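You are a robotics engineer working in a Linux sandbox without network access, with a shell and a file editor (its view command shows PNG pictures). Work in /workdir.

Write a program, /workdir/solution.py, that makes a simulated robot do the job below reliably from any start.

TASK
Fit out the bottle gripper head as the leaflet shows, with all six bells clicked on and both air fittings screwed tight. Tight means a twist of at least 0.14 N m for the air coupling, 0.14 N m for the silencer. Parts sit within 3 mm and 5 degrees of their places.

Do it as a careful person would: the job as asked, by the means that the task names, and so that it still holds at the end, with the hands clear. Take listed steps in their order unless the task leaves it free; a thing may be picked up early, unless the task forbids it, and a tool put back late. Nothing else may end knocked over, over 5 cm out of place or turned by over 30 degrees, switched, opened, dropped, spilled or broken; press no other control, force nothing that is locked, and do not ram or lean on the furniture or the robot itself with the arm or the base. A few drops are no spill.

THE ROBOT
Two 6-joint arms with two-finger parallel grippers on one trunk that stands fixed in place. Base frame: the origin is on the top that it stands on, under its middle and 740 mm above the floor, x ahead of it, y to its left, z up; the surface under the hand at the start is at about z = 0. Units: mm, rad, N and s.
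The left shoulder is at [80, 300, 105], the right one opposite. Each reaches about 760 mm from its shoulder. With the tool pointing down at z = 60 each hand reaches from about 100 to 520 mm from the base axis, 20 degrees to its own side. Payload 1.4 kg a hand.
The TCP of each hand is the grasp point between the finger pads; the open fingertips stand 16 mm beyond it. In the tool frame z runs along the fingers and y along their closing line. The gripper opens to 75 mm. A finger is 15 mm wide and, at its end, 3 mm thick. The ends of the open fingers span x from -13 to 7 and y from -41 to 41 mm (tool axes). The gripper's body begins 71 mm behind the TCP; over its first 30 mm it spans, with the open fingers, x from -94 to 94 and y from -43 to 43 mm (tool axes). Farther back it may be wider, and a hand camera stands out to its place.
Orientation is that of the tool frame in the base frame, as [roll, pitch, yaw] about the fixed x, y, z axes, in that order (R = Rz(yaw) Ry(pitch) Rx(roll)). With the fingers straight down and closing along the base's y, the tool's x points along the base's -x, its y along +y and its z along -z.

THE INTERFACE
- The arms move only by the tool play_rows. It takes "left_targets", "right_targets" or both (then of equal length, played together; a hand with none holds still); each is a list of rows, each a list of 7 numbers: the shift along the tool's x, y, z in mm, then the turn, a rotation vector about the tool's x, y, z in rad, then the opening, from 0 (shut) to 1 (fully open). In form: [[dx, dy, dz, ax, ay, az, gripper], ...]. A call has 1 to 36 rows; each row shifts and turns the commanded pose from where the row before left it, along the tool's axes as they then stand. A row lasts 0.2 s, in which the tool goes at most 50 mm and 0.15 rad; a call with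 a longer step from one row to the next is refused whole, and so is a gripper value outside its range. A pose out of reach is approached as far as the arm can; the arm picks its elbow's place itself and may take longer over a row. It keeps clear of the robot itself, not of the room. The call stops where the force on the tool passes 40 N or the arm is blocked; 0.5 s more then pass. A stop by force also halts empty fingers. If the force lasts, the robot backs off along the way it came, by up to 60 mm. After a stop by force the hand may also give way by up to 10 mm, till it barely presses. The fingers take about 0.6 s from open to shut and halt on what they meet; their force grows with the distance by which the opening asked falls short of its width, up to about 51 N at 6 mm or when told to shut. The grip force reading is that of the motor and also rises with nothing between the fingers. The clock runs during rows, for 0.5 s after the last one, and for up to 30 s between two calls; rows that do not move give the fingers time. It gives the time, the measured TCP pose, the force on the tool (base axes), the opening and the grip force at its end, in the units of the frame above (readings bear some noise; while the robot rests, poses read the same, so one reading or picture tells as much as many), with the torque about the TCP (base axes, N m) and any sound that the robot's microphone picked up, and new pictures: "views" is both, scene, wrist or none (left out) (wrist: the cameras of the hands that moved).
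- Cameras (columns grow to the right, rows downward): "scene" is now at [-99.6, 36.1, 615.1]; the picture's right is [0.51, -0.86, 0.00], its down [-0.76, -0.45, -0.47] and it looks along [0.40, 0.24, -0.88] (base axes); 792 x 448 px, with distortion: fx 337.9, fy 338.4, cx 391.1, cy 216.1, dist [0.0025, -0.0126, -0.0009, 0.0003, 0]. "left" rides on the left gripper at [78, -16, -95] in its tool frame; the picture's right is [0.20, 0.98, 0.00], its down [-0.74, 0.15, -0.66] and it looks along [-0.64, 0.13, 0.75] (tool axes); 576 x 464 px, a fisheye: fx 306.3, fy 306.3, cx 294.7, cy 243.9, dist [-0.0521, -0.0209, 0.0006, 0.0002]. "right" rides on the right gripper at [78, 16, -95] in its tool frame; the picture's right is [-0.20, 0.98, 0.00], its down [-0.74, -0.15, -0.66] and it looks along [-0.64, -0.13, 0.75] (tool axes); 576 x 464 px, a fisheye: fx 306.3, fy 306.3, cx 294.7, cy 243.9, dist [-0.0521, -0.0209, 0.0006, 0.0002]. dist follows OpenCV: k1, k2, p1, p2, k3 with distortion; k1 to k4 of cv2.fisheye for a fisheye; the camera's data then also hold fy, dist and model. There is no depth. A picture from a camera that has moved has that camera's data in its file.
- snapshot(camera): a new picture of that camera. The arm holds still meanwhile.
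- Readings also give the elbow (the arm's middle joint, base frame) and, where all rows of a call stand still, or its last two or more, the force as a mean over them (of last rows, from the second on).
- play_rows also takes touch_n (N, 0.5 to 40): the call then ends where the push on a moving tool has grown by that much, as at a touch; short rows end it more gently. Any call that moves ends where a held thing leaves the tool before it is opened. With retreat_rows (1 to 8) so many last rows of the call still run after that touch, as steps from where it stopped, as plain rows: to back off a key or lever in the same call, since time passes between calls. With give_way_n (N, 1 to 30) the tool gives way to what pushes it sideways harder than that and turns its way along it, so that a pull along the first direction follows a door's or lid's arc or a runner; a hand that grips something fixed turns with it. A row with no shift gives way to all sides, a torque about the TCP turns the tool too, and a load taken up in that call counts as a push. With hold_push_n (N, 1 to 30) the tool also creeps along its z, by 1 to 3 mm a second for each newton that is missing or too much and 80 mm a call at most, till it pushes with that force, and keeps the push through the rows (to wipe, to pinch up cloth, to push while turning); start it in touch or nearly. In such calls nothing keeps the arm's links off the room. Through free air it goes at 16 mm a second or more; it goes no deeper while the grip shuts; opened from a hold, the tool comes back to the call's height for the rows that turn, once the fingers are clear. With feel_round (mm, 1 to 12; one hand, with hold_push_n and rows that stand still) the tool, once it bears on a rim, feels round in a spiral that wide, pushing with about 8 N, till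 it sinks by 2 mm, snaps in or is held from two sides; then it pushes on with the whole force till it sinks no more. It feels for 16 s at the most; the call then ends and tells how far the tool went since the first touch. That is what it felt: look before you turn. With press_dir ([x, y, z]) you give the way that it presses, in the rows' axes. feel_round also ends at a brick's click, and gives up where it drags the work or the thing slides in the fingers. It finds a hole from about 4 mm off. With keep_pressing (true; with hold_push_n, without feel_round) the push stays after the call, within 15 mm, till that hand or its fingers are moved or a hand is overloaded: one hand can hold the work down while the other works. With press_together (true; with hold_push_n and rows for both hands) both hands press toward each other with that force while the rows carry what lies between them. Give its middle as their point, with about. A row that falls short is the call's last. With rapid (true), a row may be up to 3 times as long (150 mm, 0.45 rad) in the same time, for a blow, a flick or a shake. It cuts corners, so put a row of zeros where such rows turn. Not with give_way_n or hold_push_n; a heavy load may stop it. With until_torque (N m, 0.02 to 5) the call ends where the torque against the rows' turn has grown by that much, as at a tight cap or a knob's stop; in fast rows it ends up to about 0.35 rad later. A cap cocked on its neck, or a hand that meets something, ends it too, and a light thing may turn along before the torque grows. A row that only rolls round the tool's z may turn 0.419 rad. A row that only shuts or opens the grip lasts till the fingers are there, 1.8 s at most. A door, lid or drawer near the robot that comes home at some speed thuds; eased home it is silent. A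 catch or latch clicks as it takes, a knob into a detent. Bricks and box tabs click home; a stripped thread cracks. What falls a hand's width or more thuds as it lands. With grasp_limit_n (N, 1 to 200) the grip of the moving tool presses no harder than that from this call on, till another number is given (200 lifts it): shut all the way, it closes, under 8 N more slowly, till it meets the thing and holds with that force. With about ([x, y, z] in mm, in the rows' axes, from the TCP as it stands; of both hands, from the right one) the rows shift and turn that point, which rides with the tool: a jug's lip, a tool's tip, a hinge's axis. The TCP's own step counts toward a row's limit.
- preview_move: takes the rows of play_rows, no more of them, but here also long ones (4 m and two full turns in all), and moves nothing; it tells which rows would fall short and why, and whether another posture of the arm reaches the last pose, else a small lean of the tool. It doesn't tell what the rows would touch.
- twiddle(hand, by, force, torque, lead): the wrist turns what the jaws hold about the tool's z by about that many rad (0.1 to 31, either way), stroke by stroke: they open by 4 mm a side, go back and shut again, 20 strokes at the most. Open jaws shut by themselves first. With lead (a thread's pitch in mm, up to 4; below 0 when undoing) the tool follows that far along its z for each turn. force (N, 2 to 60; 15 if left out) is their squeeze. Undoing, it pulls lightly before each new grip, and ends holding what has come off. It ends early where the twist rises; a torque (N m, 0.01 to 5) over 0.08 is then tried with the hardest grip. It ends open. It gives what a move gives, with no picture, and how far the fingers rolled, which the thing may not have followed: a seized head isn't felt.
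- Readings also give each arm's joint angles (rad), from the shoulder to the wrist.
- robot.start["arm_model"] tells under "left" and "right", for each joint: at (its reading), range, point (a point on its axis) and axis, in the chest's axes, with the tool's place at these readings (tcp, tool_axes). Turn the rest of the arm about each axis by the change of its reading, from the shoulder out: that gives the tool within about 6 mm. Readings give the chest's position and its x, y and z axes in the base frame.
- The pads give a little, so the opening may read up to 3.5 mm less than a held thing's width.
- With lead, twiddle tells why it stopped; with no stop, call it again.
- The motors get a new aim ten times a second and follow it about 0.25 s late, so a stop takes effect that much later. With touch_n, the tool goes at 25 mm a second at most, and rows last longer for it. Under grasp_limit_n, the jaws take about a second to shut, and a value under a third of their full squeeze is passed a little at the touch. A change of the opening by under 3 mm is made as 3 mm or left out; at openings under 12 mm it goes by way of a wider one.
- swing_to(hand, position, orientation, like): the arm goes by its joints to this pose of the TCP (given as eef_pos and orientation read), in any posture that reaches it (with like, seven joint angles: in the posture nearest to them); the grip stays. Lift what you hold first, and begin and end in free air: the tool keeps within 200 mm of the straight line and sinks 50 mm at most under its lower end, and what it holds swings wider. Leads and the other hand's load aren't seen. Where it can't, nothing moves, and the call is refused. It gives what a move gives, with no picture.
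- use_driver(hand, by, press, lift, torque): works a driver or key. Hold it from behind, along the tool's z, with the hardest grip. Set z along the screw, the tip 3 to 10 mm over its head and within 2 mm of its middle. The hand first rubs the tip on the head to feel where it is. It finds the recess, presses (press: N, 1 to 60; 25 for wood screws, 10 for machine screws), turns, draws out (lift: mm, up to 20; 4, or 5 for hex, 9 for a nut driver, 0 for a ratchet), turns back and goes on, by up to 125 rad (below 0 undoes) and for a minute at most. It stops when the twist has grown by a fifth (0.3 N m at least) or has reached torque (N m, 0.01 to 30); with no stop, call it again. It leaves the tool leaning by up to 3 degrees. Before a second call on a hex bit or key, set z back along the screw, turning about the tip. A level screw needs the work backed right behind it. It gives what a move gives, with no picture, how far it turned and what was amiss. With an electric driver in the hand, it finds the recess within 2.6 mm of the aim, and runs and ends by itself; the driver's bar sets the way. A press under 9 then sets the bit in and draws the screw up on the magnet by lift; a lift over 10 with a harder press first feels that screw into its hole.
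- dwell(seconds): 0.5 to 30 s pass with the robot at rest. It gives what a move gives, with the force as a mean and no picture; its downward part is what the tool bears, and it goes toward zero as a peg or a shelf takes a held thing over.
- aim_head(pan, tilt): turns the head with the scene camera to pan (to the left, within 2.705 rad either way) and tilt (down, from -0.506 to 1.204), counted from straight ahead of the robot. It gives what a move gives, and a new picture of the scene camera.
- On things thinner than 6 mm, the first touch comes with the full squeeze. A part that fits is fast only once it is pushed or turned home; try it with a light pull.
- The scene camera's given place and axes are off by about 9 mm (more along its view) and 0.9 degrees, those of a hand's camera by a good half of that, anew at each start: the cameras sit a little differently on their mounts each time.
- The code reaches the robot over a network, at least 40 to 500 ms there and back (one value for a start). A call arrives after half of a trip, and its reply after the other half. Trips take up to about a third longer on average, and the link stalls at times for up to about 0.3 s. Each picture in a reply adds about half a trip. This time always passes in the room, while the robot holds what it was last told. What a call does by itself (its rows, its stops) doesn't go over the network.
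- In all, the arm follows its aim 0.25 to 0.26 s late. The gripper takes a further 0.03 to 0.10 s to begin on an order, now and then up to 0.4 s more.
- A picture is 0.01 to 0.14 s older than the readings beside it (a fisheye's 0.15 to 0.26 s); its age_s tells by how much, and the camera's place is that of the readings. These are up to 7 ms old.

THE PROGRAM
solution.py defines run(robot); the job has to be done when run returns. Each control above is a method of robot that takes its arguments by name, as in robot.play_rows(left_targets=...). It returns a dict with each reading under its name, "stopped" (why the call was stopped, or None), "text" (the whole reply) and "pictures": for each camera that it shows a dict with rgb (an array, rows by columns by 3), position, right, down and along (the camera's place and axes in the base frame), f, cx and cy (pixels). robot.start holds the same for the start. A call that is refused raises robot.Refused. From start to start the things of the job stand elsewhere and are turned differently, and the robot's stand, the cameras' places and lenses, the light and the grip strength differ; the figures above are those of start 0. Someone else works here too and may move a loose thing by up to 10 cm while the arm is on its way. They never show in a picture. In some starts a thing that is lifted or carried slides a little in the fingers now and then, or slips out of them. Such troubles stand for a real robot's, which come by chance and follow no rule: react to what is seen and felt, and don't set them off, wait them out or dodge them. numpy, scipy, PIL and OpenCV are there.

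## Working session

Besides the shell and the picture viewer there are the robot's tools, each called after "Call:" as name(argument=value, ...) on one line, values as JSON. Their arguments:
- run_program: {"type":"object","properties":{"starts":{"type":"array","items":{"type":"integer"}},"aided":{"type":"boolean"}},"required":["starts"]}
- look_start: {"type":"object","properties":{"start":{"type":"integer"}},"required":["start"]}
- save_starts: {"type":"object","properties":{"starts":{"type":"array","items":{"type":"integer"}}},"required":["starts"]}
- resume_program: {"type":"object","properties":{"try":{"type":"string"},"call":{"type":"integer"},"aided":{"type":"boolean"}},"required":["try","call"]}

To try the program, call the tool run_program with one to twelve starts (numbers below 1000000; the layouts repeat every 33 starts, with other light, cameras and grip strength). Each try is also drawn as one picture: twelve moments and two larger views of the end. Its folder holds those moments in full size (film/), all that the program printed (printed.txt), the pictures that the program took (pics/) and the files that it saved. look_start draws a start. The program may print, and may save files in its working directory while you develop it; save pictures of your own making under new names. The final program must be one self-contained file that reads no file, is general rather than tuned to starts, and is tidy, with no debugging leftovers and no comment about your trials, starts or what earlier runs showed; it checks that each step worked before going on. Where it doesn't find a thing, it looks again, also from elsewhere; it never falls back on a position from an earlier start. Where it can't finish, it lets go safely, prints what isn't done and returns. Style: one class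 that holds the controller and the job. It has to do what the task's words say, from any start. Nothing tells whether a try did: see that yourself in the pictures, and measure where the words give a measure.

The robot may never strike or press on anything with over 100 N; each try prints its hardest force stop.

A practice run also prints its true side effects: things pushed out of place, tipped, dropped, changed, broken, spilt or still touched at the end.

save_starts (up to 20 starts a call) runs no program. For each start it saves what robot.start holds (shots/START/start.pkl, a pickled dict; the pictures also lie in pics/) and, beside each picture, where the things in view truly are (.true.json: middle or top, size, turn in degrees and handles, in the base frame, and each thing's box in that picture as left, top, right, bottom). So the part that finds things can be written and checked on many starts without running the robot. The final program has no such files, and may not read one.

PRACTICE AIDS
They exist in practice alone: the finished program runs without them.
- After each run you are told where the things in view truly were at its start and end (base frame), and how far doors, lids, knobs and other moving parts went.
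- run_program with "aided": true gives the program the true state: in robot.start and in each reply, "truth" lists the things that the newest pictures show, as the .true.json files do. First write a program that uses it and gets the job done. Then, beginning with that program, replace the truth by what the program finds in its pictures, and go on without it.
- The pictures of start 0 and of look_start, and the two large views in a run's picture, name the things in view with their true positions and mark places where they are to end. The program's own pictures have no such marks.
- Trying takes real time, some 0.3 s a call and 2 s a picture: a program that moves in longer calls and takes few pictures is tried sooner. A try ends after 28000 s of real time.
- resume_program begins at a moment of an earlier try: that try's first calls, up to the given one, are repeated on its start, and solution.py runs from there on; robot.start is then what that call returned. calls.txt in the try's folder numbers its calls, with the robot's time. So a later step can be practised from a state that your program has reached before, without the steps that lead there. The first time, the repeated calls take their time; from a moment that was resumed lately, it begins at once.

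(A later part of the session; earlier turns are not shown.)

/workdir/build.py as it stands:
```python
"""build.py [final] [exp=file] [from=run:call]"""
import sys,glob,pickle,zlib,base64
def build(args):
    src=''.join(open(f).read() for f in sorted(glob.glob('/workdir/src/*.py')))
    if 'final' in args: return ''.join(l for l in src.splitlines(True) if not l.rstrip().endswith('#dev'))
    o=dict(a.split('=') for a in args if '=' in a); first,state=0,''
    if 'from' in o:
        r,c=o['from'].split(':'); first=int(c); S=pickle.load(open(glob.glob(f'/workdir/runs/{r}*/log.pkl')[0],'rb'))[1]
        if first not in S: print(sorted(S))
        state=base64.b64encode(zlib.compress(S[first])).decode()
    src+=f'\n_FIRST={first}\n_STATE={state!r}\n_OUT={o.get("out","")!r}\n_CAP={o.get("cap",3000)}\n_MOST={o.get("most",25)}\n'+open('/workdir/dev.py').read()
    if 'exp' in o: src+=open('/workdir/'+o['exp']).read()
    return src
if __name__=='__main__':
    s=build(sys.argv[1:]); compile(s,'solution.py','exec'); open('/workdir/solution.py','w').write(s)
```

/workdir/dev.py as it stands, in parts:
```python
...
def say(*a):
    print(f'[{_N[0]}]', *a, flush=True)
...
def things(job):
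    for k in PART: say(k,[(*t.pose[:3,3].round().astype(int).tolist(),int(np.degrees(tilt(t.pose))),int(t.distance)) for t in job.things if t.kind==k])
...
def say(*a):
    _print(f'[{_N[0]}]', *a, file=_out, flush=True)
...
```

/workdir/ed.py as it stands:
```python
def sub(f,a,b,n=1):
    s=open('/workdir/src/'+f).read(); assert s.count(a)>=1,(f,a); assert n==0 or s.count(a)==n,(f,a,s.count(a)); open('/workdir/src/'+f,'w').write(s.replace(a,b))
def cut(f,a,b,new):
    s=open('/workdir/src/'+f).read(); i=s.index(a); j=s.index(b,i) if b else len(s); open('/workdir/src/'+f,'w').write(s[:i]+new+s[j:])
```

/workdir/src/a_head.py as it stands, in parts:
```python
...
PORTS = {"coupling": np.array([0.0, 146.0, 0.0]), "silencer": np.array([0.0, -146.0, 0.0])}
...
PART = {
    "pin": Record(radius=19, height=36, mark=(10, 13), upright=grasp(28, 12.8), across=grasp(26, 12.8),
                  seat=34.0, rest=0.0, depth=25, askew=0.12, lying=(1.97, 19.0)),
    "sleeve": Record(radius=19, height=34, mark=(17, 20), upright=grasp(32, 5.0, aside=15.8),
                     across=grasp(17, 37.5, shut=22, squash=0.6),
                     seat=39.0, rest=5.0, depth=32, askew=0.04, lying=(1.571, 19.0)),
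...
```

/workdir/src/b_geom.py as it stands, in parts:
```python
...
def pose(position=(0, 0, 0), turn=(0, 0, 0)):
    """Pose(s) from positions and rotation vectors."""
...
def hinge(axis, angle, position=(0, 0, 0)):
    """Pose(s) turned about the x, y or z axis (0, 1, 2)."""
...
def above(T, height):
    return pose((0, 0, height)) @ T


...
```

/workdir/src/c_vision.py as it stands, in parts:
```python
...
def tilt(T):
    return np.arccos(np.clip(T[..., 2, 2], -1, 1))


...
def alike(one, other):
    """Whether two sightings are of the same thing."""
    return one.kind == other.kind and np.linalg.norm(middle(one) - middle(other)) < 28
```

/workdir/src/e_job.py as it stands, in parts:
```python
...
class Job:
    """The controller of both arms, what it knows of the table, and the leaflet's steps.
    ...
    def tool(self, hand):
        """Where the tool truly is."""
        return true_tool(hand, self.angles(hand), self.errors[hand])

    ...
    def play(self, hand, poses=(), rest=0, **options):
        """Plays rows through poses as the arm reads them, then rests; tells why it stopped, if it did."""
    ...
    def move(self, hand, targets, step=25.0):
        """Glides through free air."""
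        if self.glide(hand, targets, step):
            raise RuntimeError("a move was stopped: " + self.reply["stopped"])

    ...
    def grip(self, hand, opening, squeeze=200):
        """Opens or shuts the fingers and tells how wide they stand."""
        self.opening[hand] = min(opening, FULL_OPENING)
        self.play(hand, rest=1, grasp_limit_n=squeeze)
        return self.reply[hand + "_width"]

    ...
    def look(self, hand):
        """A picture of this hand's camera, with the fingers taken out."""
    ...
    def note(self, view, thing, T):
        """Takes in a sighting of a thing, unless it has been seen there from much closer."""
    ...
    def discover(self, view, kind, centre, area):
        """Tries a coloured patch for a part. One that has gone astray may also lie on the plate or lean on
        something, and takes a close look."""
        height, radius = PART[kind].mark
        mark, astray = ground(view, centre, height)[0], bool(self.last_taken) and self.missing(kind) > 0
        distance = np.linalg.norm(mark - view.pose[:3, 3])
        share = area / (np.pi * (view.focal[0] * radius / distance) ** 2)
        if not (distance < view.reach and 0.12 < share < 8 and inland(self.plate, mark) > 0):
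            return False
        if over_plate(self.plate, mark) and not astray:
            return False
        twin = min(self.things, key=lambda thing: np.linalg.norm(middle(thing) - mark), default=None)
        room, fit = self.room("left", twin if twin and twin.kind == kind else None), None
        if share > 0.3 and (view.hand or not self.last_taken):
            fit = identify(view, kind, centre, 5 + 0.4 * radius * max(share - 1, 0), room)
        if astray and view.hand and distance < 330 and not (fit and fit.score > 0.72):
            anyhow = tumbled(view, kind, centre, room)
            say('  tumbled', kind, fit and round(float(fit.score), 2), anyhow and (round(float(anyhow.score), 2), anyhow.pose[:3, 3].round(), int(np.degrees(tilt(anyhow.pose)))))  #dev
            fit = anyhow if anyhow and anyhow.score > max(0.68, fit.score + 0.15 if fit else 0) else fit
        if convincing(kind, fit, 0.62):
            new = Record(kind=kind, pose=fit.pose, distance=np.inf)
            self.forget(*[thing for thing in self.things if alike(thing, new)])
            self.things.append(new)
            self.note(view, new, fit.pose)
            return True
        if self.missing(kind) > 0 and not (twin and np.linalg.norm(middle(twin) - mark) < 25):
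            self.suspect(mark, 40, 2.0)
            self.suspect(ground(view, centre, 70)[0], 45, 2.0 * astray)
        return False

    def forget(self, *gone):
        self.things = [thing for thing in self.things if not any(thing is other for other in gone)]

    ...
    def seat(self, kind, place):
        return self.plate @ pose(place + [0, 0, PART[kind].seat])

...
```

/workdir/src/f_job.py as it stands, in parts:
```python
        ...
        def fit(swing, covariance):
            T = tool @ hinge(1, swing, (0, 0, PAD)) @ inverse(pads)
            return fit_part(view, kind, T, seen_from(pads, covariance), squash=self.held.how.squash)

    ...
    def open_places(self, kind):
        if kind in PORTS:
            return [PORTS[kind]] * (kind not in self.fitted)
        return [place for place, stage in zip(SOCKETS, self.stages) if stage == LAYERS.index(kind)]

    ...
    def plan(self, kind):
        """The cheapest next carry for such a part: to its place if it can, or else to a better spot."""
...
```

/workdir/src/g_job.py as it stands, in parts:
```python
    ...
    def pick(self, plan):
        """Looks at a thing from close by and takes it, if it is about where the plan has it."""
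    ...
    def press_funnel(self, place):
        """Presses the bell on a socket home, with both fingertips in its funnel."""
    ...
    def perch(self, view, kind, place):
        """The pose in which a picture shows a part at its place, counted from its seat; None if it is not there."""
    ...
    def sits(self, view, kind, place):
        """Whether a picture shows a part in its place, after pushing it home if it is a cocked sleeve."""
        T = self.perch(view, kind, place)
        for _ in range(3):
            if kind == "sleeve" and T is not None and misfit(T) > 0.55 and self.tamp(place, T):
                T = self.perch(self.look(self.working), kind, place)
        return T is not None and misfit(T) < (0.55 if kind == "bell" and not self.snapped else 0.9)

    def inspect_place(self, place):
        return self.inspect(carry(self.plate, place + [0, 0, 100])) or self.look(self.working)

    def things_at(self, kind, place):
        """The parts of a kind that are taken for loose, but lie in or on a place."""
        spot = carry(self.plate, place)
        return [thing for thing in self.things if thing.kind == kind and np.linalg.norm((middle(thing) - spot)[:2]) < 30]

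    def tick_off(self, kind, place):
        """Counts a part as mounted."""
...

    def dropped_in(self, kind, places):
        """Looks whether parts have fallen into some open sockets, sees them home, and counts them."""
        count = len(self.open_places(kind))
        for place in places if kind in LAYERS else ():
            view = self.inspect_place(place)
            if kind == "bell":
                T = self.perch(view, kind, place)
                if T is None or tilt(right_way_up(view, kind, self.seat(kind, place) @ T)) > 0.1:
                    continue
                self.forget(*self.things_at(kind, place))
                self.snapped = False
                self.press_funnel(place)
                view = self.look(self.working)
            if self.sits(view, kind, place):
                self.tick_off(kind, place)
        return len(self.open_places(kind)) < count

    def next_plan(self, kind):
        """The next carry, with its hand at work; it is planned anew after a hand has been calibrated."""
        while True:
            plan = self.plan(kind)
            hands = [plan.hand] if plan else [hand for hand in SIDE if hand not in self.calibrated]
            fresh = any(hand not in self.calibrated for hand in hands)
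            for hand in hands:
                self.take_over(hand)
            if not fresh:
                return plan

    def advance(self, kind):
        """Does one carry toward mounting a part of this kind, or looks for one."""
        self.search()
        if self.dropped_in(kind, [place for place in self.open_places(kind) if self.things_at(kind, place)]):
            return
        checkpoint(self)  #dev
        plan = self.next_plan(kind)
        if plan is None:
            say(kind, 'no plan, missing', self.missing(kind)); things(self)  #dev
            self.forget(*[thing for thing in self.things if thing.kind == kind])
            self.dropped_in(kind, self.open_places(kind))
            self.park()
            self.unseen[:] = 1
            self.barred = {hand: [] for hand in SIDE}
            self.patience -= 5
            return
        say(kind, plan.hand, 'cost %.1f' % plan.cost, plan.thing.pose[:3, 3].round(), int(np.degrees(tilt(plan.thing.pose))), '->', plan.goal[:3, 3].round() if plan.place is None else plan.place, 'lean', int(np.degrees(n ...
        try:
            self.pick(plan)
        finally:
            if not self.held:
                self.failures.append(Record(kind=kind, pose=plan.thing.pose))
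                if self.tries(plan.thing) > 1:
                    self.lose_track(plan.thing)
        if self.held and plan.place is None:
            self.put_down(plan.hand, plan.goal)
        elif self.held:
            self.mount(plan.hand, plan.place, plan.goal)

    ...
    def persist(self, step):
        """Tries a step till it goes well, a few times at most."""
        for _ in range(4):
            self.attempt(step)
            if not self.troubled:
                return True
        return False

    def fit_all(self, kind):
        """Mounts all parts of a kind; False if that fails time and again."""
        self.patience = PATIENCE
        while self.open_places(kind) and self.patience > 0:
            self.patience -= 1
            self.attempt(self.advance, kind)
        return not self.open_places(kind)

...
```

```bash
cd /workdir && sed -n 225,480p src/c_vision.py
```

```text
    rows, columns = view.lit.shape
    index = np.clip(uv[..., 1] + 0.5, 0, rows - 1).astype(int) * columns + np.clip(uv[..., 0] + 0.5, 0, columns - 1).astype(int)
    total = np.zeros(len(uv))
    for c in np.unique(colour):
        own = colour == c
        turn = (normal[own] @ [1, -1j]) ** (2 if c == BRIGHTNESS else 1)
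        total += (edge_field(view, c, blur).ravel()[index[:, own]] @ turn.astype(np.complex64)).real
    return total / len(colour)


def locate(view, model, guess, covariance):
    """Finds a model's pose in the camera anywhere within the guess's covariance."""
    uv, normal, colour, J = imaged(view, model, guess)
    if len(uv) < 12:
        return None
    random = np.random.default_rng(0)
    few = random.permutation(len(uv))[:260]
    uv, normal, colour = uv[few], normal[few], colour[few]
    root = np.linalg.cholesky(covariance)
    _, sizes, axes = np.linalg.svd((J[few] @ root).reshape(-1, 6) / np.sqrt(len(few)), full_matrices=False)
    basis = root @ axes.T
    shifts = (J[few] @ basis).reshape(-1, 6).T.astype(np.float32)
    tries = random.normal(size=(int(np.clip(np.prod(1 + sizes / 1.2) * 30, 200, 16000)), 6)) * np.where(sizes > 1.5, 1.3, 0.3)
    for blur, keep in ((3.5, 40), (2.5, 30), (1.5, 20), (1.0, 12)):
        merit = np.concatenate([agreement(view, uv + (batch @ shifts).reshape(len(batch), -1, 2), normal, colour, blur)
                                for batch in np.array_split(tries, len(tries) // 2000 + 1)])
        merit -= 0.003 * (tries ** 2).sum(1)
        leaders = []
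        for x in tries[np.argsort(-merit)[:600]]:
            if len(leaders) < keep and (not leaders or np.linalg.norm((leaders - x) * sizes, axis=1).min() > blur):
                leaders.append(x)
        jitter = random.normal(size=(60, 1, 6)) * np.minimum(0.45 * blur / (sizes + 1e-6), 0.6)
        tries = np.vstack([leaders, (leaders + jitter).reshape(-1, 6)])
    fits = [refine(view, model, guess, covariance, guess @ untwist(basis @ x)) for x in leaders[:3 if sizes[0] > 4 else 1]]
    return max(filter(None, fits), key=lambda fit: fit.score - 0.002 * fit.surprise ** 2, default=None)


def plate_model(stages=(0,) * 6, fitted=(), step=3.5):
    """The plate's edges when each socket holds so many of pin, sleeve and bell."""
    bodies, screens = [], []
    for place, stage in zip(SOCKETS, stages):
        parts = [(SHAPE[kind][0], place + [0, 0, PART[kind].seat]) for kind in LAYERS[:stage]]
        bodies += [(SOCKET, place)] + [(AIR_HOLE, place + [0, -11, 0])] * (stage == 0) + parts[2:]
        screens += parts[:2]
    for kind, place in PORTS.items():
        bodies += [(PORT[kind], place)] + [(STUD, place)] * (kind not in fitted)
        screens += [(body, place + [0, 0, PORT_TOP]) for body in SHAPE[kind] if kind in fitted]
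    corners = [(a * PLATE_HALF[0], b * PLATE_HALF[1], PLATE_TOP) for a, b in ((1, 1), (1, -1), (-1, -1), (-1, 1))]
    return lambda eye: outline(bodies, eye, step, list(zip(corners, corners[1:] + corners[:1])), screens)


def find_plate(view):
    """The plate in a scene picture: tries every turn about each green patch."""
    model, to_camera, trials = plate_model(), inverse(view.pose), []
    nudges = np.array([(u, v) for u in range(-4, 5, 2) for v in range(-4, 5, 2)])[:, None]
    for centre, _ in blobs(colour_masks(view)["coupling"], 25):
        port = ground(view, centre, PORT_TOP)[0] * [1, 1, 0]
        if not np.linalg.norm(port) < 800:
            continue
        for yaw in np.radians(np.arange(-90, 91, 2.0)):
            T = to_camera @ hinge(2, yaw, port) @ pose(-PORTS["coupling"])
            uv, normal, colour, _ = imaged(view, model, T)
            if len(uv) > 300:
                trials.append((agreement(view, uv + nudges, normal, colour, 1.5).max(), T))
    trials.sort(key=lambda trial: -trial[0])
    fits = [locate(view, model, T, spread([7, 7, 7], [0.7, 0.7, 1.5])) for _, T in trials[:3]]
    return best_of(fits)


def leaflet_corners():
    return carry(hinge(1, LEAFLET_LEAN), [(0, y * LEAFLET_HALF, z * LEAFLET_LENGTH) for y, z in ((1, 1), (-1, 1), (-1, 0), (1, 0))])


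def find_leaflet(view, plate):
    corners = leaflet_corners()
    edges = np.vstack([line_edges(corners[k], corners[k - 1], (0, 0, 1), BRIGHTNESS, 5) for k in range(4)])
    return locate(view, lambda eye: edges, inverse(view.pose) @ plate @ pose(LEAFLET_PLACE), spread([25, 45, 1.5], [0.3, 1, 5]))


# ---------------------------------------------------------------- loose parts


def circle(r, z, count=12):
    a = np.arange(count) * 2 * np.pi / count
    return np.column_stack([r * np.cos(a), r * np.sin(a), 0 * a + z])


def hoops(kind, inset=0.0):
    """For each tube of a part, the points round its two ends."""
    return [np.vstack([circle(r - inset, z0), circle(r - inset, z1)]) for body in SHAPE[kind] for r, _, z0, z1 in body.tubes]


def skin(kind):
    """Points all over a part."""
    return np.vstack([circle(r, z, 24) for body in SHAPE[kind] for *radii, z0, z1 in body.tubes for r in radii if r
                      for z in np.linspace(z0, z1, int((z1 - z0) / 5) + 2)])


def cover_part(mask, view, kind, T, border=2):
    for points in hoops(kind):
        cover(mask, pixels(view, carry(T, points)), border)


def cover_gripper(view, tool, width):
    """Takes the fingers and their housing out of a hand camera's picture."""
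    for s in (1, -1):
        slices = [[(x, s * (width / 2 + y), z) for x, y in ((back, 0), (FINGER_FRONT, 0), (FINGER_FRONT, thickness))]
                  for z, back, thickness in FINGER]
        for lower, upper in zip(slices, slices[1:]):
            cover(view.free, pixels(view, carry(tool, lower + upper)), 2)
    housing = [(x, y, z) for x in (-94, 12) for y in (-48, 48) for z in (-58, -100)]
    cover(view.free, pixels(view, carry(tool, housing)), 2)


def cover_balls(view, balls):
    a = np.arange(12)[:, None] * np.pi / 6
    for centre, r in zip(carry(inverse(view.pose), balls[:, :3]), balls[:, 3]):
        if centre[2] > r:
            across = np.linalg.svd(centre[None])[2][1:]
            cover(view.free, project(view, centre + r * (np.cos(a) * across[0] + np.sin(a) * across[1])))


def tilt(T):
    return np.arccos(np.clip(T[..., 2, 2], -1, 1))


def misfit(T):
    """How much of the allowed 3 mm and 5 degrees a pose, counted from its seat, uses up."""
    return max(np.linalg.norm(T[:3, 3]) / 3, tilt(T) / np.radians(5))


def at_rest(kind, T):
    """The pose that a part settles in on the table: standing, lying, or a bell also on its head."""
    on_head = kind == "bell" and tilt(T) > 2.4
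    on_foot = tilt(T) < (1.0 if kind == "pin" else 0.7)
    lean, height = (0, 0) if on_foot else (np.pi, PART[kind].height) if on_head else PART[kind].lying
    return hinge(2, np.arctan2(T[1, 2], T[0, 2]), T[:3, 3] * [1, 1, 0]) @ hinge(1, lean, (0, 0, height))


def resting(kind, T):
    """Whether a part simply stands or lies on the table."""
    rest = at_rest(kind, T)
    return abs(T[2, 3] - rest[2, 3]) < 7 and abs(tilt(T) - tilt(rest)) < 0.08


def propped(kind, T, room):
    """Whether a part just touches something besides the table."""
    points = carry(T, skin(kind))
    return points[:, 2].min() > -5 and -8 < clearance(room, np.insert(points, 3, 0, 1)[None])[0] < 5


def convincing(kind, fit, least):
    """Whether a fit has this score; it takes more to believe that a part does not rest on the table."""
    return bool(fit) and fit.score > (least if resting(kind, fit.pose) else 0.68)


def whereabouts(kind, T, slack):
    """Covariance of a part's pose that is known to so many mm; one that rests on the table stays flat on it."""
    if resting(kind, T):
        return seen_from(inverse(T) @ pose(T[:3, 3]), spread([slack, slack, 1.5], [0.5, 0.5, 10]))
    return seen_from(pose((0, 0, PART[kind].mark[0])), spread(slack, [1.5 * slack, 1.5 * slack, 1]))


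def blocked(room, points, eye):
    """Which points the plate or a post hides from the eye."""
    tubes = np.insert(room.posts, 4, 0, 1)
    start, end = carry(inverse(room.plate), points), carry(inverse(room.plate), eye)
    corners = np.array([(-PLATE_HALF[0], -PLATE_HALF[1], 0), (*PLATE_HALF, PLATE_TOP)])[:, None]
    t = (corners - start) / (end - start + 1e-9)
    return crossed(points, eye, tubes).any(1) | (np.maximum(t.min(0).max(1), 0) < np.minimum(t.max(0).min(1), 1))


def fit_part(view, kind, T, covariance, room=None, share=0.4, **looks):
    """A part's fit with its pose in the base frame, or None where less than this share of its outline shows."""
    whole = part_model(kind, **looks)

    def model(eye):
        edges = whole(eye)
        return edges[~blocked(room, carry(T, edges[:, :3]), view.pose[:3, 3])] if room else edges

    fit = locate(view, model, inverse(view.pose) @ T, covariance)
    if fit is None or fit.count < share * len(whole(inverse(fit.pose)[:3, 3])):
        return None
    fit.pose = view.pose @ fit.pose
    return fit


def best_of(fits):
    return max(filter(None, fits), key=lambda fit: fit.score, default=None)


def likely_fits(view, kind, centre, guesses, count, slack, room):
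    """Fits of a part to a coloured patch, starting from those few of many poses that agree most with the picture."""
    model, to_camera, trials = part_model(kind), inverse(view.pose), []
    nudges = np.array([(u, v) for u in range(-6, 7, 2) for v in range(-6, 7, 2)])[:, None]
    for T in guesses:
        mark = carry(T, (0, 0, PART[kind].mark[0]))
        T = pose(ground(view, centre, mark[2])[0] - mark) @ T
        uv, normal, colour, _ = imaged(view, model, to_camera @ T)
        if len(uv) > 20:
            trials.append((agreement(view, uv + nudges, normal, colour, 2.5).max(), T))
    trials.sort(key=lambda trial: -trial[0])
    return [fit_part(view, kind, T, whereabouts(kind, T, slack), room) for _, T in trials[:count]]


def identify(view, kind, centre, slack, room):
    """The best fit of a part on the table to a coloured patch: standing, or else lying."""
    upright = best_of(likely_fits(view, kind, centre, [np.eye(4)], 1, slack, room))
    if upright and upright.score > 0.8 and kind in LAYERS:
        return upright
    lean, height = PART[kind].lying
    guesses = hinge(2, np.arange(16) * np.pi / 8) @ hinge(1, lean, (0, 0, height))
    lying = best_of(likely_fits(view, kind, centre, guesses, 3, slack, room))
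    if lying and kind in LAYERS:
        lying.score -= 0.12
    return best_of([upright, lying])


def tumbled(view, kind, centre, room):
    """The best fit of a part that rests on anything, at any tilt; a tube's outline is the same end over end."""
    turns = [hinge(2, yaw) @ hinge(1, lean) for lean in np.arange(4 if kind in ("sleeve", "bell") else 7) * np.pi / 6
             for yaw in np.linspace(0, 2 * np.pi, int(11.5 * np.sin(lean)) + 1, endpoint=False)]
    guesses = [above(turn @ pose((0, 0, -PART[kind].mark[0])), height) for turn in turns for height in (28, 52, 76, 100)]
    fits = filter(None, likely_fits(view, kind, centre, guesses, 12, 8, room))
    fits = [fit for fit in fits if resting(kind, fit.pose) or propped(kind, fit.pose, room)]
    return max(fits, key=lambda fit: fit.count * (fit.score - 0.5), default=None)


def right_way_up(view, kind, T):
    """A part's pose, turned end over end if it is a bell whose grooves show at the wrong end."""
    eye, (level, spacing), height = inverse(T) @ view.pose[:, 3], BELL_GROOVES, PART[kind].height
    if kind != "bell" or np.hypot(eye[0], eye[1]) < 50:
        return T
    a, z = np.arctan2(eye[1], eye[0]) + np.linspace(-0.8, 0.8, 40), np.linspace(-5.5, 5.5, 45)
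    window, ripples = (1 - (z / 5.5) ** 2) ** 2, []
    for band in level, height - level:
        side = np.stack(np.broadcast_arrays(26.6 * np.cos(a), 26.6 * np.sin(a), band + z[:, None]), -1)
        shade = cv2.remap(view.rgb, pixels(view, carry(T, side)).astype(np.float32), None, cv2.INTER_CUBIC)
        shade = cv2.blur(np.log(shade[..., :2].sum(-1).clip(1)), (7, 1))
        shade = shade - np.vander(z, 3) @ np.polyfit(z, shade, 2, w=np.sqrt(window))
        ripples.append(np.median(abs(window * np.exp(2j * np.pi * z / spacing) @ shade)) / window.sum())
    say('  grooves', np.array(ripples) * 1000)  #dev
    return T @ hinge(0, np.pi, (0, 0, height)) if ripples[1] > max(3 * ripples[0], 0.003) else T


def middle(thing):
    return carry(thing.pose, (0, 0, PART[thing.kind].height / 2))


def alike(one, other):
    """Whether two sightings are of the same thing."""
    return one.kind == other.kind and np.linalg.norm(middle(one) - middle(other)) < 28
```

```bash
cd /workdir && cat src/d_room.py; grep -n "^def \|^[A-Z]" src/b_geom.py src/c_vision.py | cut -c1-150
```

```text
# ---------------------------------------------------------------- room to move


def finger_at(z):
    """The back edge and the thickness of a finger at some tool z."""
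    return [np.interp(-z, -FINGER[:, 0], FINGER[:, k]) for k in (1, 2)]


def gripper_balls(hand, width):
    """Balls (x, y, z, r) in the tool's frame that fill the fingers, their housing and the camera."""
    balls = []
    for z, count in ((14, 3), (8, 3), (1, 4), (-8, 4), (-18, 4), (-30, 4), (-42, 4), (-55, 4)):
        back, thickness = finger_at(z)
        r = thickness / 2
        balls += [(x, s * (width / 2 + r), z, r) for x in np.linspace(back + r, FINGER_FRONT - r, count) for s in (1, -1)]
    balls += [(x, y, -84, 17) for x in np.linspace(-77, -4, 4) for y in (-29, 0, 29)]
    balls += [(x, -SIDE[hand] * y, z, r) for x, y, z, r in ((85, 16, -103, 18), (55, 11, -111, 12), (25, 6, -117, 12))]
    return np.array(balls + [(-44, 0, -130, 38), (-44, 0, -166, 40)], float)


def part_balls(kind):
    points = np.vstack([ring[::2] for ring in hoops(kind, 2.0)])
    return np.column_stack([points, np.full(len(points), 3.5)])


def moved(T, balls):
    centres = carry(T, balls[:, :3])
    return np.concatenate([centres, np.broadcast_to(balls[:, 3:], centres.shape[:-1] + (1,))], -1)


def arm_balls(hand, q, shares=(0.5, 0.75, 1.0)):
    """Balls (..., n, 4) round the wrist's motor and at these shares of the forearm; negative ones on the upper arm."""
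    base, elbow, pitch, wrist = links(hand, q)[:4]
    centres = [elbow[..., 3] + abs(t) * ((pitch if t > 0 else base) - elbow)[..., 3] for t in shares]
    balls = np.stack(centres + [wrist @ [-55, 0, 0, 1]], -2)
    balls[..., 3] = 45
    return balls


def part_posts(kind, T):
    """Posts that hold a part."""
    if standing(T):
        return np.array([(x, y, r, 0, z) for body in SHAPE[kind] for r, _, _, top in body.tubes for x, y, z in [carry(T, (0, 0, top))]])
    radius, axis = PART[kind].radius, np.outer((0.15, 0.5, 0.85), (0, 0, PART[kind].height))
    return np.array([(x, y, radius + 2, 0, z + radius) for x, y, z in carry(T, axis)])


def outside(*gaps):
    """Distance from a shape, given how far a point is beyond each of its faces; negative inside."""
    return np.sqrt(sum(np.maximum(gap, 0) ** 2 for gap in gaps)) + np.minimum(np.max(np.broadcast_arrays(*gaps), 0), 0)


def spacing(posts, others, balls):
    """The least distance between each set of balls (sets, n, 4) and some posts and other balls."""
    p, least = balls[..., :3].astype(np.float32), np.float32(999)
    low, high = p.min((0, 1)) - 90, p.max((0, 1)) + 90
    for x, y, radius, bore, top in posts.astype(np.float32):
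        if low[0] - radius < x < high[0] + radius and low[1] - radius < y < high[1] + radius and top > low[2]:
            off = np.hypot(p[..., 0] - x, p[..., 1] - y)
            least = np.minimum(least, outside(np.maximum(off - radius, bore - off) if bore else off - radius, p[..., 2] - top))
    for ball in others.astype(np.float32):
        if ((low - ball[3] < ball[:3]) & (ball[:3] < high + ball[3])).all():
            least = np.minimum(least, np.linalg.norm(p - ball[:3], axis=-1) - ball[3] - 8)
    return (least - balls[..., 3]).min(-1)


def own_body(hand):
    """Posts and balls that fill the robot's feet, its mast and its other arm, parked."""
    feet = np.vstack([MAST_FOOT] + [ARM_FOOT + [*shoulder(side)[:2], 0, 0, 0] for side in SIDE])
    return feet, np.vstack([MAST, arm_balls("left" if hand == "right" else "right", PARKED, (-1, -0.7, -0.35, 0, 0.35))])


def body_gap(hand, q, opening):
    """How far the robot, which goes by its readings, takes its hand and forearm to be from its own body."""
    bulk = moved(links(hand, q)[-1], gripper_balls(hand, opening)[-25:])
    return spacing(*own_body(hand), np.concatenate([bulk, arm_balls(hand, q)], -2))


def clearance(room, balls):
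    """The least distance between each set of balls (sets, n, 4) and the things in the room. The table
    counts only for the large balls, since fingertips and parts are meant to come down to it."""
    balls = balls.astype(np.float32)
    p, r = balls[..., :3], balls[..., 3]
    x, y, z = np.moveaxis(carry(inverse(room.plate), p), -1, 0)
    least = np.minimum(outside(abs(x) - PLATE_HALF[0], abs(y) - PLATE_HALF[1], z - PLATE_TOP), np.where(r > 5, z, 99))
    least = np.minimum(least, BENCH[1, 0] - x)
    x, y, z = np.moveaxis(carry(inverse(room.leaflet), p), -1, 0)
    sine, cosine = np.sin(LEAFLET_LEAN), np.cos(LEAFLET_LEAN)
    least = np.minimum(least, np.max([z * sine - x * cosine, abs(y) - LEAFLET_HALF, z - LEAFLET_LENGTH * cosine,
                                      x - LEAFLET_LENGTH * sine - 30], 0) - 6)
    return np.minimum((least - r).min(-1), spacing(room.posts, room.balls, balls))


def bench_spots(plate, step, margin):
    """A grid of points on the bench."""
    xs, ys = (np.arange(low + margin, high - margin, step) for low, high in BENCH.T)
    return carry(plate, [(x, y, 0) for x in xs for y in ys])


def inland(plate, points):
    """How far points are from the bench's edges."""
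    at = carry(inverse(plate), points)[..., :2]
    return np.minimum(at - BENCH[0], BENCH[1] - at).min(-1)


def over_plate(plate, point):
    return (abs(carry(inverse(plate), point)[:2]) < PLATE_HALF).all()


def out_from_under(plate, point, radius):
    """The shift that takes a circle round this point clear of the plate's edge."""
    at = carry(inverse(plate), point)[:2]
    beyond = at - np.clip(at, -np.array(PLATE_HALF), PLATE_HALF)
    return plate[:3, :2] @ unit(beyond) * max(radius - np.linalg.norm(beyond), 0)


def leaning(yaw, lean):
    """Tool pose(s) with the pads' point at the origin, pointing down but for a lean toward yaw."""
    return hinge(2, yaw) @ hinge(1, np.pi - np.asarray(lean)) @ pose((0, 0, -PAD))


def between(A, B, step, turn=0.145):
    """Poses along the straight way from A to B, without A."""
    spin = twist(inverse(A) @ B)[3:]
    count = int(max(np.linalg.norm(B[:3, 3] - A[:3, 3]) / step, np.linalg.norm(spin) / turn)) + 1
    share = np.arange(1, count + 1)[:, None] / count
    poses = A @ pose(turn=share * spin)
    poses[:, :3, 3] += share * (B[:3, 3] - A[:3, 3])
    return list(poses)


def joint_line(hand, a, b, step):
    """Joint angles along the straight way from a to b, a row apart, without a."""
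    tools = links(hand, np.linspace(a, b, 21))[-1]
    steps = twist(inverse(tools[:-1]) @ tools[1:])
    count = int(20 * max(np.linalg.norm(steps[:, :3], axis=1).max() / step, np.linalg.norm(steps[:, 3:], axis=1).max() / 0.135)) + 1
    return np.linspace(a, b, count + 1)[1:]


def standing(T):
    return tilt(T) < 0.3


def grasp_for(kind, T):
    return PART[kind].upright if standing(T) else PART[kind].across


def wide_open(how):
    return min(how.width + 18, FULL_OPENING)


def barely_open(how):
    return max(how.width + 11, 23)


def odd_grasps(kind, T):
    usual = grasp_for(kind, T)
    return [usual] + [how for how in ODD_GRASPS[kind] if how is not usual]


def grip_point(how, T):
    """Where the pads take part(s); high enough for the fingertips to clear the table."""
    return np.maximum((T @ [0, 0, how.height, 1])[..., :3], (-np.inf, -np.inf, 12))


def snagged(thing, how, tools, opening):
    """Which tool poses would bring the fingers against a thing on their way down, or shut them on the wrong spot."""
    points, caught = carry(thing.pose, skin(thing.kind)), False
    for lift, gap in (0, how.width / 2 + 2.5 + how.aside / 4), (7, opening / 2 - 1), (15, opening / 2 - 1), (25, opening / 2 - 1):
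        x, y, z = np.moveaxis(carry(inverse(above(tools.reshape(-1, 4, 4), lift)), points), -1, 0)
        back, thickness = finger_at(z)
        caught |= ((z < 16.5) & (x > back - 1) & (x < FINGER_FRONT + 1) & (abs(y) > gap) & (abs(y) < opening / 2 + thickness + 1)).any(1)
    return caught.reshape(tools.shape[:-2])


def underside(kind, in_hand, tool, opening):
    """How low a held part, or else a fingertip, reaches."""
    tips = [(x, y * (opening / 2 + 2), 15.5) for x in (-5, FINGER_FRONT) for y in (1, -1)]
    return carry(tool, np.vstack([carry(in_hand, skin(kind)), tips]))[:, 2].min()


def standing_grips(hand, kind, yaws, leans):
    """Tool pose(s) for a part that stands at the origin."""
    how = PART[kind].upright
    return above(leaning(yaws, leans), how.height) @ pose((0, SIDE[hand] * how.aside, 0))


def lying_grips(kind, T, leans):
    """Tool poses (..., leans, 2) across the axis of lying part(s), from its top's side and from its foot's."""
    heading = np.arctan2(T[..., 1, 2], T[..., 0, 2])[..., None, None] + [np.pi, 0]
    tools = leaning(heading, np.asarray(leans)[:, None])
    tools[..., :3, 3] += grip_point(PART[kind].across, T)[..., None, None, :]
    return tools


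def set_downs(kind, how, in_hand, spots, yaws, attitude):
    """Tool poses (spots, yaws), turned like attitude but for their yaw, at which a held part just touches the table."""
    tools = hinge(2, yaws) @ attitude + np.zeros((len(spots), 1, 1, 1))
    part_pose = tools @ in_hand
    tools[..., :2, 3] += spots[:, None, :2] - (part_pose @ [0, 0, PART[kind].across.height, 1])[..., :2]
    tools[..., 2, 3] -= underside(kind, in_hand, attitude, barely_open(how))
    return tools


def errand(cost, hand, thing, how, grip, goal, place=None, opening=None):
    """A plan to carry a thing from one tool pose to another: to a place on the plate, or to the table."""
    return Record(cost=cost, hand=hand, thing=thing, how=how, grip=grip, goal=goal, place=place, opening=opening or wide_open(how))


src/b_geom.py:4:def pose(position=(0, 0, 0), turn=(0, 0, 0)):
src/b_geom.py:13:def hinge(axis, angle, position=(0, 0, 0)):
src/b_geom.py:23:def inverse(T):
src/b_geom.py:27:def twist(T):
src/b_geom.py:32:def untwist(x):
src/b_geom.py:36:def carry(T, points):
src/b_geom.py:40:def unit(v):
src/b_geom.py:44:def spread(shift, degrees):
src/b_geom.py:49:def seen_from(T, covariance):
src/b_geom.py:56:def above(T, height):
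src/b_geom.py:60:def righted(T):
src/b_geom.py:66:def shoulder(hand):
src/b_geom.py:70:def links(hand, q):
src/b_geom.py:80:def joints(hand, T):
src/b_geom.py:100:def slack(q):
src/b_geom.py:105:def elbow_room(q):
src/b_geom.py:112:def leeway(q):
src/b_geom.py:117:def sagging(hand, q, errors):
src/b_geom.py:131:def footing(hand, errors):
src/b_geom.py:136:def true_tool(hand, q, errors):
src/b_geom.py:140:def camera_mount(hand, errors):
src/c_vision.py:4:def develop(picture):
src/c_vision.py:27:def project(view, P):
src/c_vision.py:43:def pixels(view, points):
src/c_vision.py:48:def ground(view, uv, z):
src/c_vision.py:58:def lookup(mask, uv):
src/c_vision.py:65:def cover(mask, uv, border=0):
src/c_vision.py:73:def colour_masks(view):
src/c_vision.py:83:def blobs(mask, least):
src/c_vision.py:92:def crossed(points, eye, tubes, beyond=False):
src/c_vision.py:104:def line_edges(a, b, outward, colour, step):
src/c_vision.py:112:def outline(bodies, eye, step=3.0, lines=(), screens=()):
src/c_vision.py:136:def part_model(kind, squash=1.0, screens=()):
src/c_vision.py:148:def finger_model(width):
src/c_vision.py:159:def imaged(view, model, T):
src/c_vision.py:173:def nearest_edges(view, uv, normal, colour, reach):
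src/c_vision.py:191:def refine(view, model, guess, covariance, start=None, reaches=(4, 2.5, 1.5, 1.5)):
src/c_vision.py:212:def edge_field(view, colour, blur):
src/c_vision.py:223:def agreement(view, uv, normal, colour, blur):
src/c_vision.py:235:def locate(view, model, guess, covariance):
src/c_vision.py:262:def plate_model(stages=(0,) * 6, fitted=(), step=3.5):
src/c_vision.py:276:def find_plate(view):
src/c_vision.py:294:def leaflet_corners():
src/c_vision.py:298:def find_leaflet(view, plate):
src/c_vision.py:307:def circle(r, z, count=12):
src/c_vision.py:312:def hoops(kind, inset=0.0):
src/c_vision.py:317:def skin(kind):
src/c_vision.py:323:def cover_part(mask, view, kind, T, border=2):
src/c_vision.py:328:def cover_gripper(view, tool, width):
src/c_vision.py:339:def cover_balls(view, balls):
src/c_vision.py:347:def tilt(T):
src/c_vision.py:351:def misfit(T):
src/c_vision.py:356:def at_rest(kind, T):
src/c_vision.py:364:def resting(kind, T):
src/c_vision.py:370:def propped(kind, T, room):
src/c_vision.py:376:def convincing(kind, fit, least):
src/c_vision.py:381:def whereabouts(kind, T, slack):
src/c_vision.py:388:def blocked(room, points, eye):
src/c_vision.py:397:def fit_part(view, kind, T, covariance, room=None, share=0.4, **looks):
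src/c_vision.py:412:def best_of(fits):
src/c_vision.py:416:def likely_fits(view, kind, centre, guesses, count, slack, room):
src/c_vision.py:430:def identify(view, kind, centre, slack, room):
src/c_vision.py:443:def tumbled(view, kind, centre, room):
src/c_vision.py:453:def right_way_up(view, kind, T):
src/c_vision.py:470:def middle(thing):
src/c_vision.py:474:def alike(one, other):
```

```bash
cd /workdir && for r in 016 017 018 019 020 021 022 023 024 025; do n=$(ls -d runs/${r}_* 2>/dev/null | wc -l); echo "== $r ($n)"; for d in runs/${r}_*; do k=$(grep -c 'stopped:.*held thing left' $d/say.txt 2>/dev/null); inj=$(grep -c DROPPED $d/say.txt 2>/dev/null); [ "$k" != "0" ] && echo "$d nat=$((k)) inj=$inj $(grep -E '!! (Not done|The head)' $d/say.txt | cut -c1-60)"; done; done 2>/dev/null
```

```text
== 016 (6)
runs/016_start0 nat=8 inj=0 
runs/016_start3 nat=2 inj=0 [669] !! The head is fitted out.
runs/016_start4 nat=2 inj=0 [766] !! The head is fitted out.
runs/016_start6 nat=17 inj=0 
runs/016_start8 nat=20 inj=0 
== 017 (3)
== 018 (12)
runs/018_start0 nat=4 inj=0 [683] !! The head is fitted out.
runs/018_start19 nat=4 inj=0 [677] !! The head is fitted out.
runs/018_start22 nat=1 inj=0 [749] !! The head is fitted out.
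runs/018_start6 nat=2 inj=0 [674] !! The head is fitted out.
== 019 (2)
== 020 (2)
runs/020_start7 nat=1 inj=0 
== 021 (12)
runs/021_start16 nat=10 inj=0 [751] !! The head is fitted out.
runs/021_start9 nat=4 inj=0 [728] !! The head is fitted out.
== 022 (12)
runs/022_start18 nat=4 inj=0 [316] !! Not done: pin, sleeve, bell, coupling, silencer
runs/022_start24 nat=8 inj=0 [749] !! The head is fitted out.
runs/022_start25 nat=6 inj=0 [730] !! The head is fitted out.
runs/022_start26 nat=4 inj=0 [689] !! The head is fitted out.
runs/022_start30 nat=2 inj=0 [659] !! The head is fitted out.
== 023 (12)
runs/023_start62 nat=2 inj=7 [851] !! The head is fitted out.
runs/023_start64 nat=4 inj=6 [849] !! The head is fitted out.
== 024 (12)
runs/024_start36 nat=6 inj=3 [866] !! The head is fitted out.
runs/024_start38 nat=4 inj=3 [757] !! Not done: bell, coupling, silencer
runs/024_start41 nat=2 inj=2 
runs/024_start42 nat=6 inj=3 [909] !! The head is fitted out.
runs/024_start43 nat=2 inj=4 [861] !! The head is fitted out.
runs/024_start44 nat=1 inj=4 [784] !! The head is fitted out.
runs/024_start46 nat=2 inj=3 
runs/024_start48 nat=2 inj=3 [887] !! The head is fitted out.
== 025 (12)
runs/025_start49 nat=4 inj=4 [897] !! The head is fitted out.
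runs/025_start58 nat=2 inj=4 [890] !! The head is fitted out.
runs/025_start63 nat=2 inj=5 [1141] !! Not done: coupling, silencer
runs/025_start66 nat=3 inj=5 [1014] !! Not done: coupling, silencer
runs/025_start68 nat=1 inj=5 [897] !! The head is fitted out.
```

```bash
cd /workdir && awk -F'[][]' '$2>=30 && $2<=175' runs/025_start63/say.txt | cut -c1-170 | grep -vE 'off \[' | head -70; awk -F'[][]' '$2>=660 && $2<=735' runs/025_start66/say.txt | cut -c1-170 | grep -vE 'off \[' | head -40
```

```text
[34]   DROPPED pin [342. -25. 161.] [ 37. -79. 161.]
[34] !! Trying again: a swing was stopped: injected drop
[38] search [450.  -6.  20.] 2.0 {'pin': 1}
[39] search [450.  29.  20.] 2.0 {'pin': 1}
[41] search [449. -76.  20.] 2.0 {'pin': 1}
[43]   tumbled pin None (1.0, array([335., -33.,  49.]), 62)
[45]   tumbled pin None (0.9, array([338., -16.,  61.]), 31)
[45]   sits 1.0 0.3333333333333333
[45] pin left cost 1.0 [338. -16.  61.] 31 -> [299. 396.  36.] lean 9 w 12.8 t 113.9
[48]   pick (0.96, array([ 2.28,  0.05, -0.76]), 32)
[51]   grip 0.0 36.9 [-0.54  0.18  0.53]
[51] !! Trying again: the fingers missed a pin
[59]   sits 1.0 0.3611111111111111
[59] pin left cost 5.0 [342. -16.  60.] 30 -> [299. 396.  36.] lean 9 w 12.8 t 139.6
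[62]   pick (0.95, array([-1.48,  0.66,  1.5 ]), 28)
[65]   grip 0.0 39.1 [ 0.   -0.49  0.4 ]
[65] !! Trying again: the fingers missed a pin
[71] search [450.  -6.  20.] 2.0 {'pin': 1}
[72] search [449. -41.  20.] 2.0 {'pin': 1}
[74]   tumbled pin None None
[74] search [305.  14.  70.] 2.0 {'pin': 1}
[76]   tumbled pin None (0.95, array([340., -16.,  61.]), 31)
[78]   sits 1.0 0.3055555555555556
[78] pin left cost 9.0 [341. -15.  59.] 29 -> [299. 396.  36.] lean 9 w 12.8 t 180.1
[81]   pick (0.93, array([-1.81, -2.18,  1.7 ]), 29)
[84]   grip 0.0 39.3 [-1.11  0.49 -0.22]
[84] !! Trying again: the fingers missed a pin
[90] search [450.  -6.  20.] 2.0 {'pin': 1}
[91] search [449. -41.  20.] 2.0 {'pin': 1}
[93]   tumbled pin None (0.92, array([341., -14.,  63.]), 64)
[95]   sits 0.0 0.3333333333333333
[95] pin left cost 13.0 [341. -15.  59.] 29 -> [299. 396.  36.] lean 9 w 12.8 t 213.5
[98]   pick (0.99, array([-0.25, -0.47,  2.5 ]), 31)
[101]   grip 0.0 34.6 [-0.66  0.49  0.59]
[101] !! Trying again: the fingers missed a pin
[107] search [450.  -6.  20.] 2.0 {'pin': 1}
[108] search [449. -41.  20.] 2.0 {'pin': 1}
[110]   tumbled pin None (0.88, array([342., -16.,  60.]), 33)
[112]   sits 0.09090909090909091 0.05555555555555555
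[112] pin left cost 17.0 [339. -17.  59.] 29 -> [299. 396.  36.] lean 9 w 12.8 t 247.1
[115]   pick (0.95, array([1.5 , 2.18, 2.45]), 28)
[118]   grip 0.0 37.6 [-0.44  0.31  1.62]
[118] !! Trying again: the fingers missed a pin
[124] search [450.  -6.  20.] 2.0 {'pin': 1}
[125] search [449. -41.  20.] 2.0 {'pin': 1}
[127]   tumbled pin None (1.0, array([342., -14.,  60.]), 30)
[129]   sits 0.0 0.0
[129] pin left cost 21.0 [340. -17.  58.] 28 -> [299. 396.  36.] lean 9 w 12.8 t 282.4
[132]   pick (0.99, array([0.23, 1.26, 3.41]), 32)
[135]   grip 0.0 39.5 [-0.4   0.02 -0.05]
[135] !! Trying again: the fingers missed a pin
[141] search [450.  -6.  20.] 2.0 {'pin': 1}
[142] search [449. -41.  20.] 2.0 {'pin': 1}
[144]   tumbled pin None (0.99, array([341., -14.,  59.]), 19)
[145]   sits 1.0 0.3333333333333333
[145] pin left cost 26.7 [341. -14.  59.] 19 -> [373. 444.  34.] lean 20 w 12.8 t 314.2
[148]   tumbled pin None (0.39, array([ 307., -130.,   24.]), 65)
[148]   tumbled pin None (0.91, array([344.,  -8.,  60.]), 148)
[148]   pick (0.38, array([0.55, 1.16, 1.07]), 19)
[151]   sits 1.0 0.3611111111111111
[164] pin right cost 5.7 [340. -12.  63.] 145 -> [ 386. -217.   40.] lean 24 w 37.7 t 380.2
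[167]   pick (0.84, array([1.88, 0.63, 0.21]), 146)
[170]   grip 36.4 50.7 [-0.6   0.71  0.58]
[175]   held [0.38, 0.73] [-0.48 -0.36 -4.66  1.06 -1.56 -1.26]
[665]   sits (0.79, array([-0.48, -0.37,  0.58,  0.  , -0.03, -0.  ]))
[665] coupling left cost 12.5 [390. 609.  13.] 90 -> [175. 604.  22.] lean 38 w 26.5 t 1131.7
[669]   pick (0.94, array([ 0.26, -2.77,  1.54]), 90)
[672]   grip 25.9 51.2 [0.5  0.51 0.63]
[675] stopped: stopped in row 5 (left hand): the held thing left the tool; the commanded pose is now the measured one
[675] heard: thud
[675] !! Trying again: a swing was stopped: stopped in row 5 (left hand): the held thing left the tool; the commanded pose is now the measured one
[682] coupling left cost 66.2 [471. 656.  13.] 90 -> [358. 523.  20.] lean 38 w 26.5 t 1154.8
[685]   pick (0.97, array([-2.43, -2.26,  2.2 ]), 89)
[689]   grip 25.5 51.0 [ 0.04  0.54 -0.16]
[694]   held [0.94, 0.94] [-1.18  0.13 -1.14 -0.02 -0.08 -0.02]
[698] coupling left cost 14.4 [363. 517.  14.] 90 -> [175. 604.  22.] lean 38 w 26.5 t 1180.2
[702]   pick (0.92, array([ 1.28, -1.03, -0.21]), 89)
[707]   grip 25.5 51.0 [ 0.03  1.49 -1.55]
[712]   held [0.64, 0.68] [-0.66  0.39 -0.78 -0.12 -0.12 -0.14]
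[716] coupling left cost -2.3 [175. 603.   0.] 0 -> [  0. 146.   0.] lean 9 w 26.5 t 1211.8
[720]   pick (0.92, array([-1.6 ,  3.84, -0.19]), 0)
[723]   grip 25.5 51.2 [1.05 0.67 1.39]
[729]   DROPPED coupling [290. 381. 160.] [ -0. 144. 160.]
[729] !! Trying again: a swing was stopped: injected drop
[730] heard: thud
[733] search [260. 457.  20.] 2.0 {'coupling': 1}
[734] search [260. 492.  20.] 2.0 {'coupling': 1}
```

```bash
cd /workdir && cat > /tmp/e.py <<'EOF'
from ed import *
sub('src/c_vision.py','''def right_way_up(view, kind, T):''','''def end_over_end(kind, T):
    return T @ hinge(0, np.pi, (0, 0, PART[kind].height))


def right_way_up(view, kind, T):''')
sub('src/c_vision.py','return T @ hinge(0, np.pi, (0, 0, height)) if ripples','return end_over_end(kind, T) if ripples')
sub('src/e_job.py','''            new = Record(kind=kind, pose=fit.pose, distance=np.inf)
            self.forget(*[thing for thing in self.things if alike(thing, new)])
            self.things.append(new)
            self.note(view, new, fit.pose)
''','''            new = Record(kind=kind, pose=fit.pose, distance=np.inf)
            same = [thing for thing in self.things if alike(thing, new)]
            if kind == "bell" and any(thing.pose[:3, 2] @ new.pose[:3, 2] < -0.9 for thing in same):
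                new.pose = end_over_end(kind, new.pose)
            self.forget(*same)
            self.things.append(new)
            self.note(view, new, new.pose)
''')
sub('src/g_job.py','''        try:
            self.pick(plan)
        finally:
            if not self.held:
''','''        axis = plan.thing.pose[:3, 2]
        try:
            self.pick(plan)
        finally:
            if not self.held and axis @ plan.thing.pose[:3, 2] > 0:
''')
cut('src/g_job.py','    def dropped_in(self','    def next_plan(self','''    def dropped_in(self, kind, places):
        """Looks whether parts have fallen into some open places, and sees them home; a fitting is only noted,
        to be taken up again. Tells whether a place has been filled."""
        count = len(self.open_places(kind))
        for place in places:
            view = self.inspect_place(place)
            if kind == "bell" or kind in PORTS:
                T = self.perch(view, kind, place)
                if T is None or tilt(right_way_up(view, kind, self.seat(kind, place) @ T)) > 0.1:
                    continue
                self.forget(*self.things_at(kind, place))
                if kind in PORTS:
                    self.things.append(Record(kind=kind, pose=self.seat(kind, place) @ T, distance=300.0))
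                    continue
                self.snapped = False
                self.press_funnel(place)
                view = self.look(self.working)
            if self.sits(view, kind, place):
                self.tick_off(kind, place)
        return len(self.open_places(kind)) < count

''')
EOF
PYTHONPATH=. python3 /tmp/e.py && python3 build.py cap=2400 most=14 && cat /tmp/b4.py | head -40; cat x10.py | head -30
```

```text
_rng = np.random.default_rng(int(_tm.time() * 1e6) % 2 ** 31)
_release = Job.release
def _cocking(self, hand):
    if self.held.kind == 'sleeve' and _rng.uniform() < 0.3:
        T = self.tool(hand); c = (T @ self.held.pose)[:3, 3]; a = _rng.uniform(0, 6.28); h = _rng.uniform(2, 9)
        say('  COCKING', a, h)
        try: self.glide(hand, [above(T, h), pose(c + [0, 0, h], (0.1 + h / 60) * np.array([np.cos(a), np.sin(a), 0])) @ pose(-c) @ T], 5)
        except RuntimeError: pass
    return _release(self, hand)
Job.release = _cockingTraceback (most recent call last):
  File "/tmp/e.py", line 2, in <module>
    sub('src/c_vision.py','''def right_way_up(view, kind, T):''','''def end_over_end(kind, T):
    ~~~^^^^^^^^^^^^^^^^^^^^^^^^^^^^^^^^^^^^^^^^^^^^^^^^^^^^^^^^^^^^^^^^^^^^^^^^^^^^^^^^^^^^^^^
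        return T @ hinge(0, np.pi, (0, 0, PART[kind].height))
        ^^^^^^^^^^^^^^^^^^^^^^^^^^^^^^^^^^^^^^^^^^^^^^^^^^^^^
    
    
    
    
    def right_way_up(view, kind, T):''')
    ^^^^^^^^^^^^^^^^^^^^^^^^^^^^^^^^^^^^
  File "/workdir/ed.py", line 2, in sub
    s=open('/workdir/src/'+f).read(); assert s.count(a)>=1,(f,a); assert n==0 or s.count(a)==n,(f,a,s.count(a)); open('/workdir/src/'+f,'w').write(s.replace(a,b))
      ~~~~^^^^^^^^^^^^^^^^^^^
FileNotFoundError: [Errno 2] No such file or directory: '/workdir/src/src/c_vision.py'
```

```bash
cd /workdir && sed -i "s#'src/#'#g" /tmp/e.py && PYTHONPATH=. python3 /tmp/e.py && cat > x14.py <<'EOF'

_rng = np.random.default_rng(int(_tm.time() * 1e6) % 2 ** 31 + _os.getpid())
_line_up = Job.line_up
_LEFT = {'coupling': 1, 'silencer': 1}
def _line_up2(self, hand, place):
    if _LEFT[self.held.kind]:
        _LEFT[self.held.kind] -= 1
        _line_up(self, hand, place)
        self.move(hand, [above(self.tool(hand), _rng.uniform(0, 30))])
        keep = self.opening[hand]
        self.grip(hand, self.held.how.width + 14); self.play(hand, rest=2); self.move(hand, [above(self.tool(hand), 30)]); self.grip(hand, keep)
        say('  DROPPED', self.held.kind, self.tool(hand)[:3, 3].round())
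        raise RuntimeError('injected drop')
    return _line_up(self, hand, place)
Job.line_up = _line_up2
def experiment(job):
    job.persist(job.find_workplace)
    for kind in PORTS:
        say('result', kind, job.fit_all(kind))
    job.persist(job.park)
EOF
python3 build.py exp=x14.py cap=900 most=8 && echo ok
```

```text
ok
```

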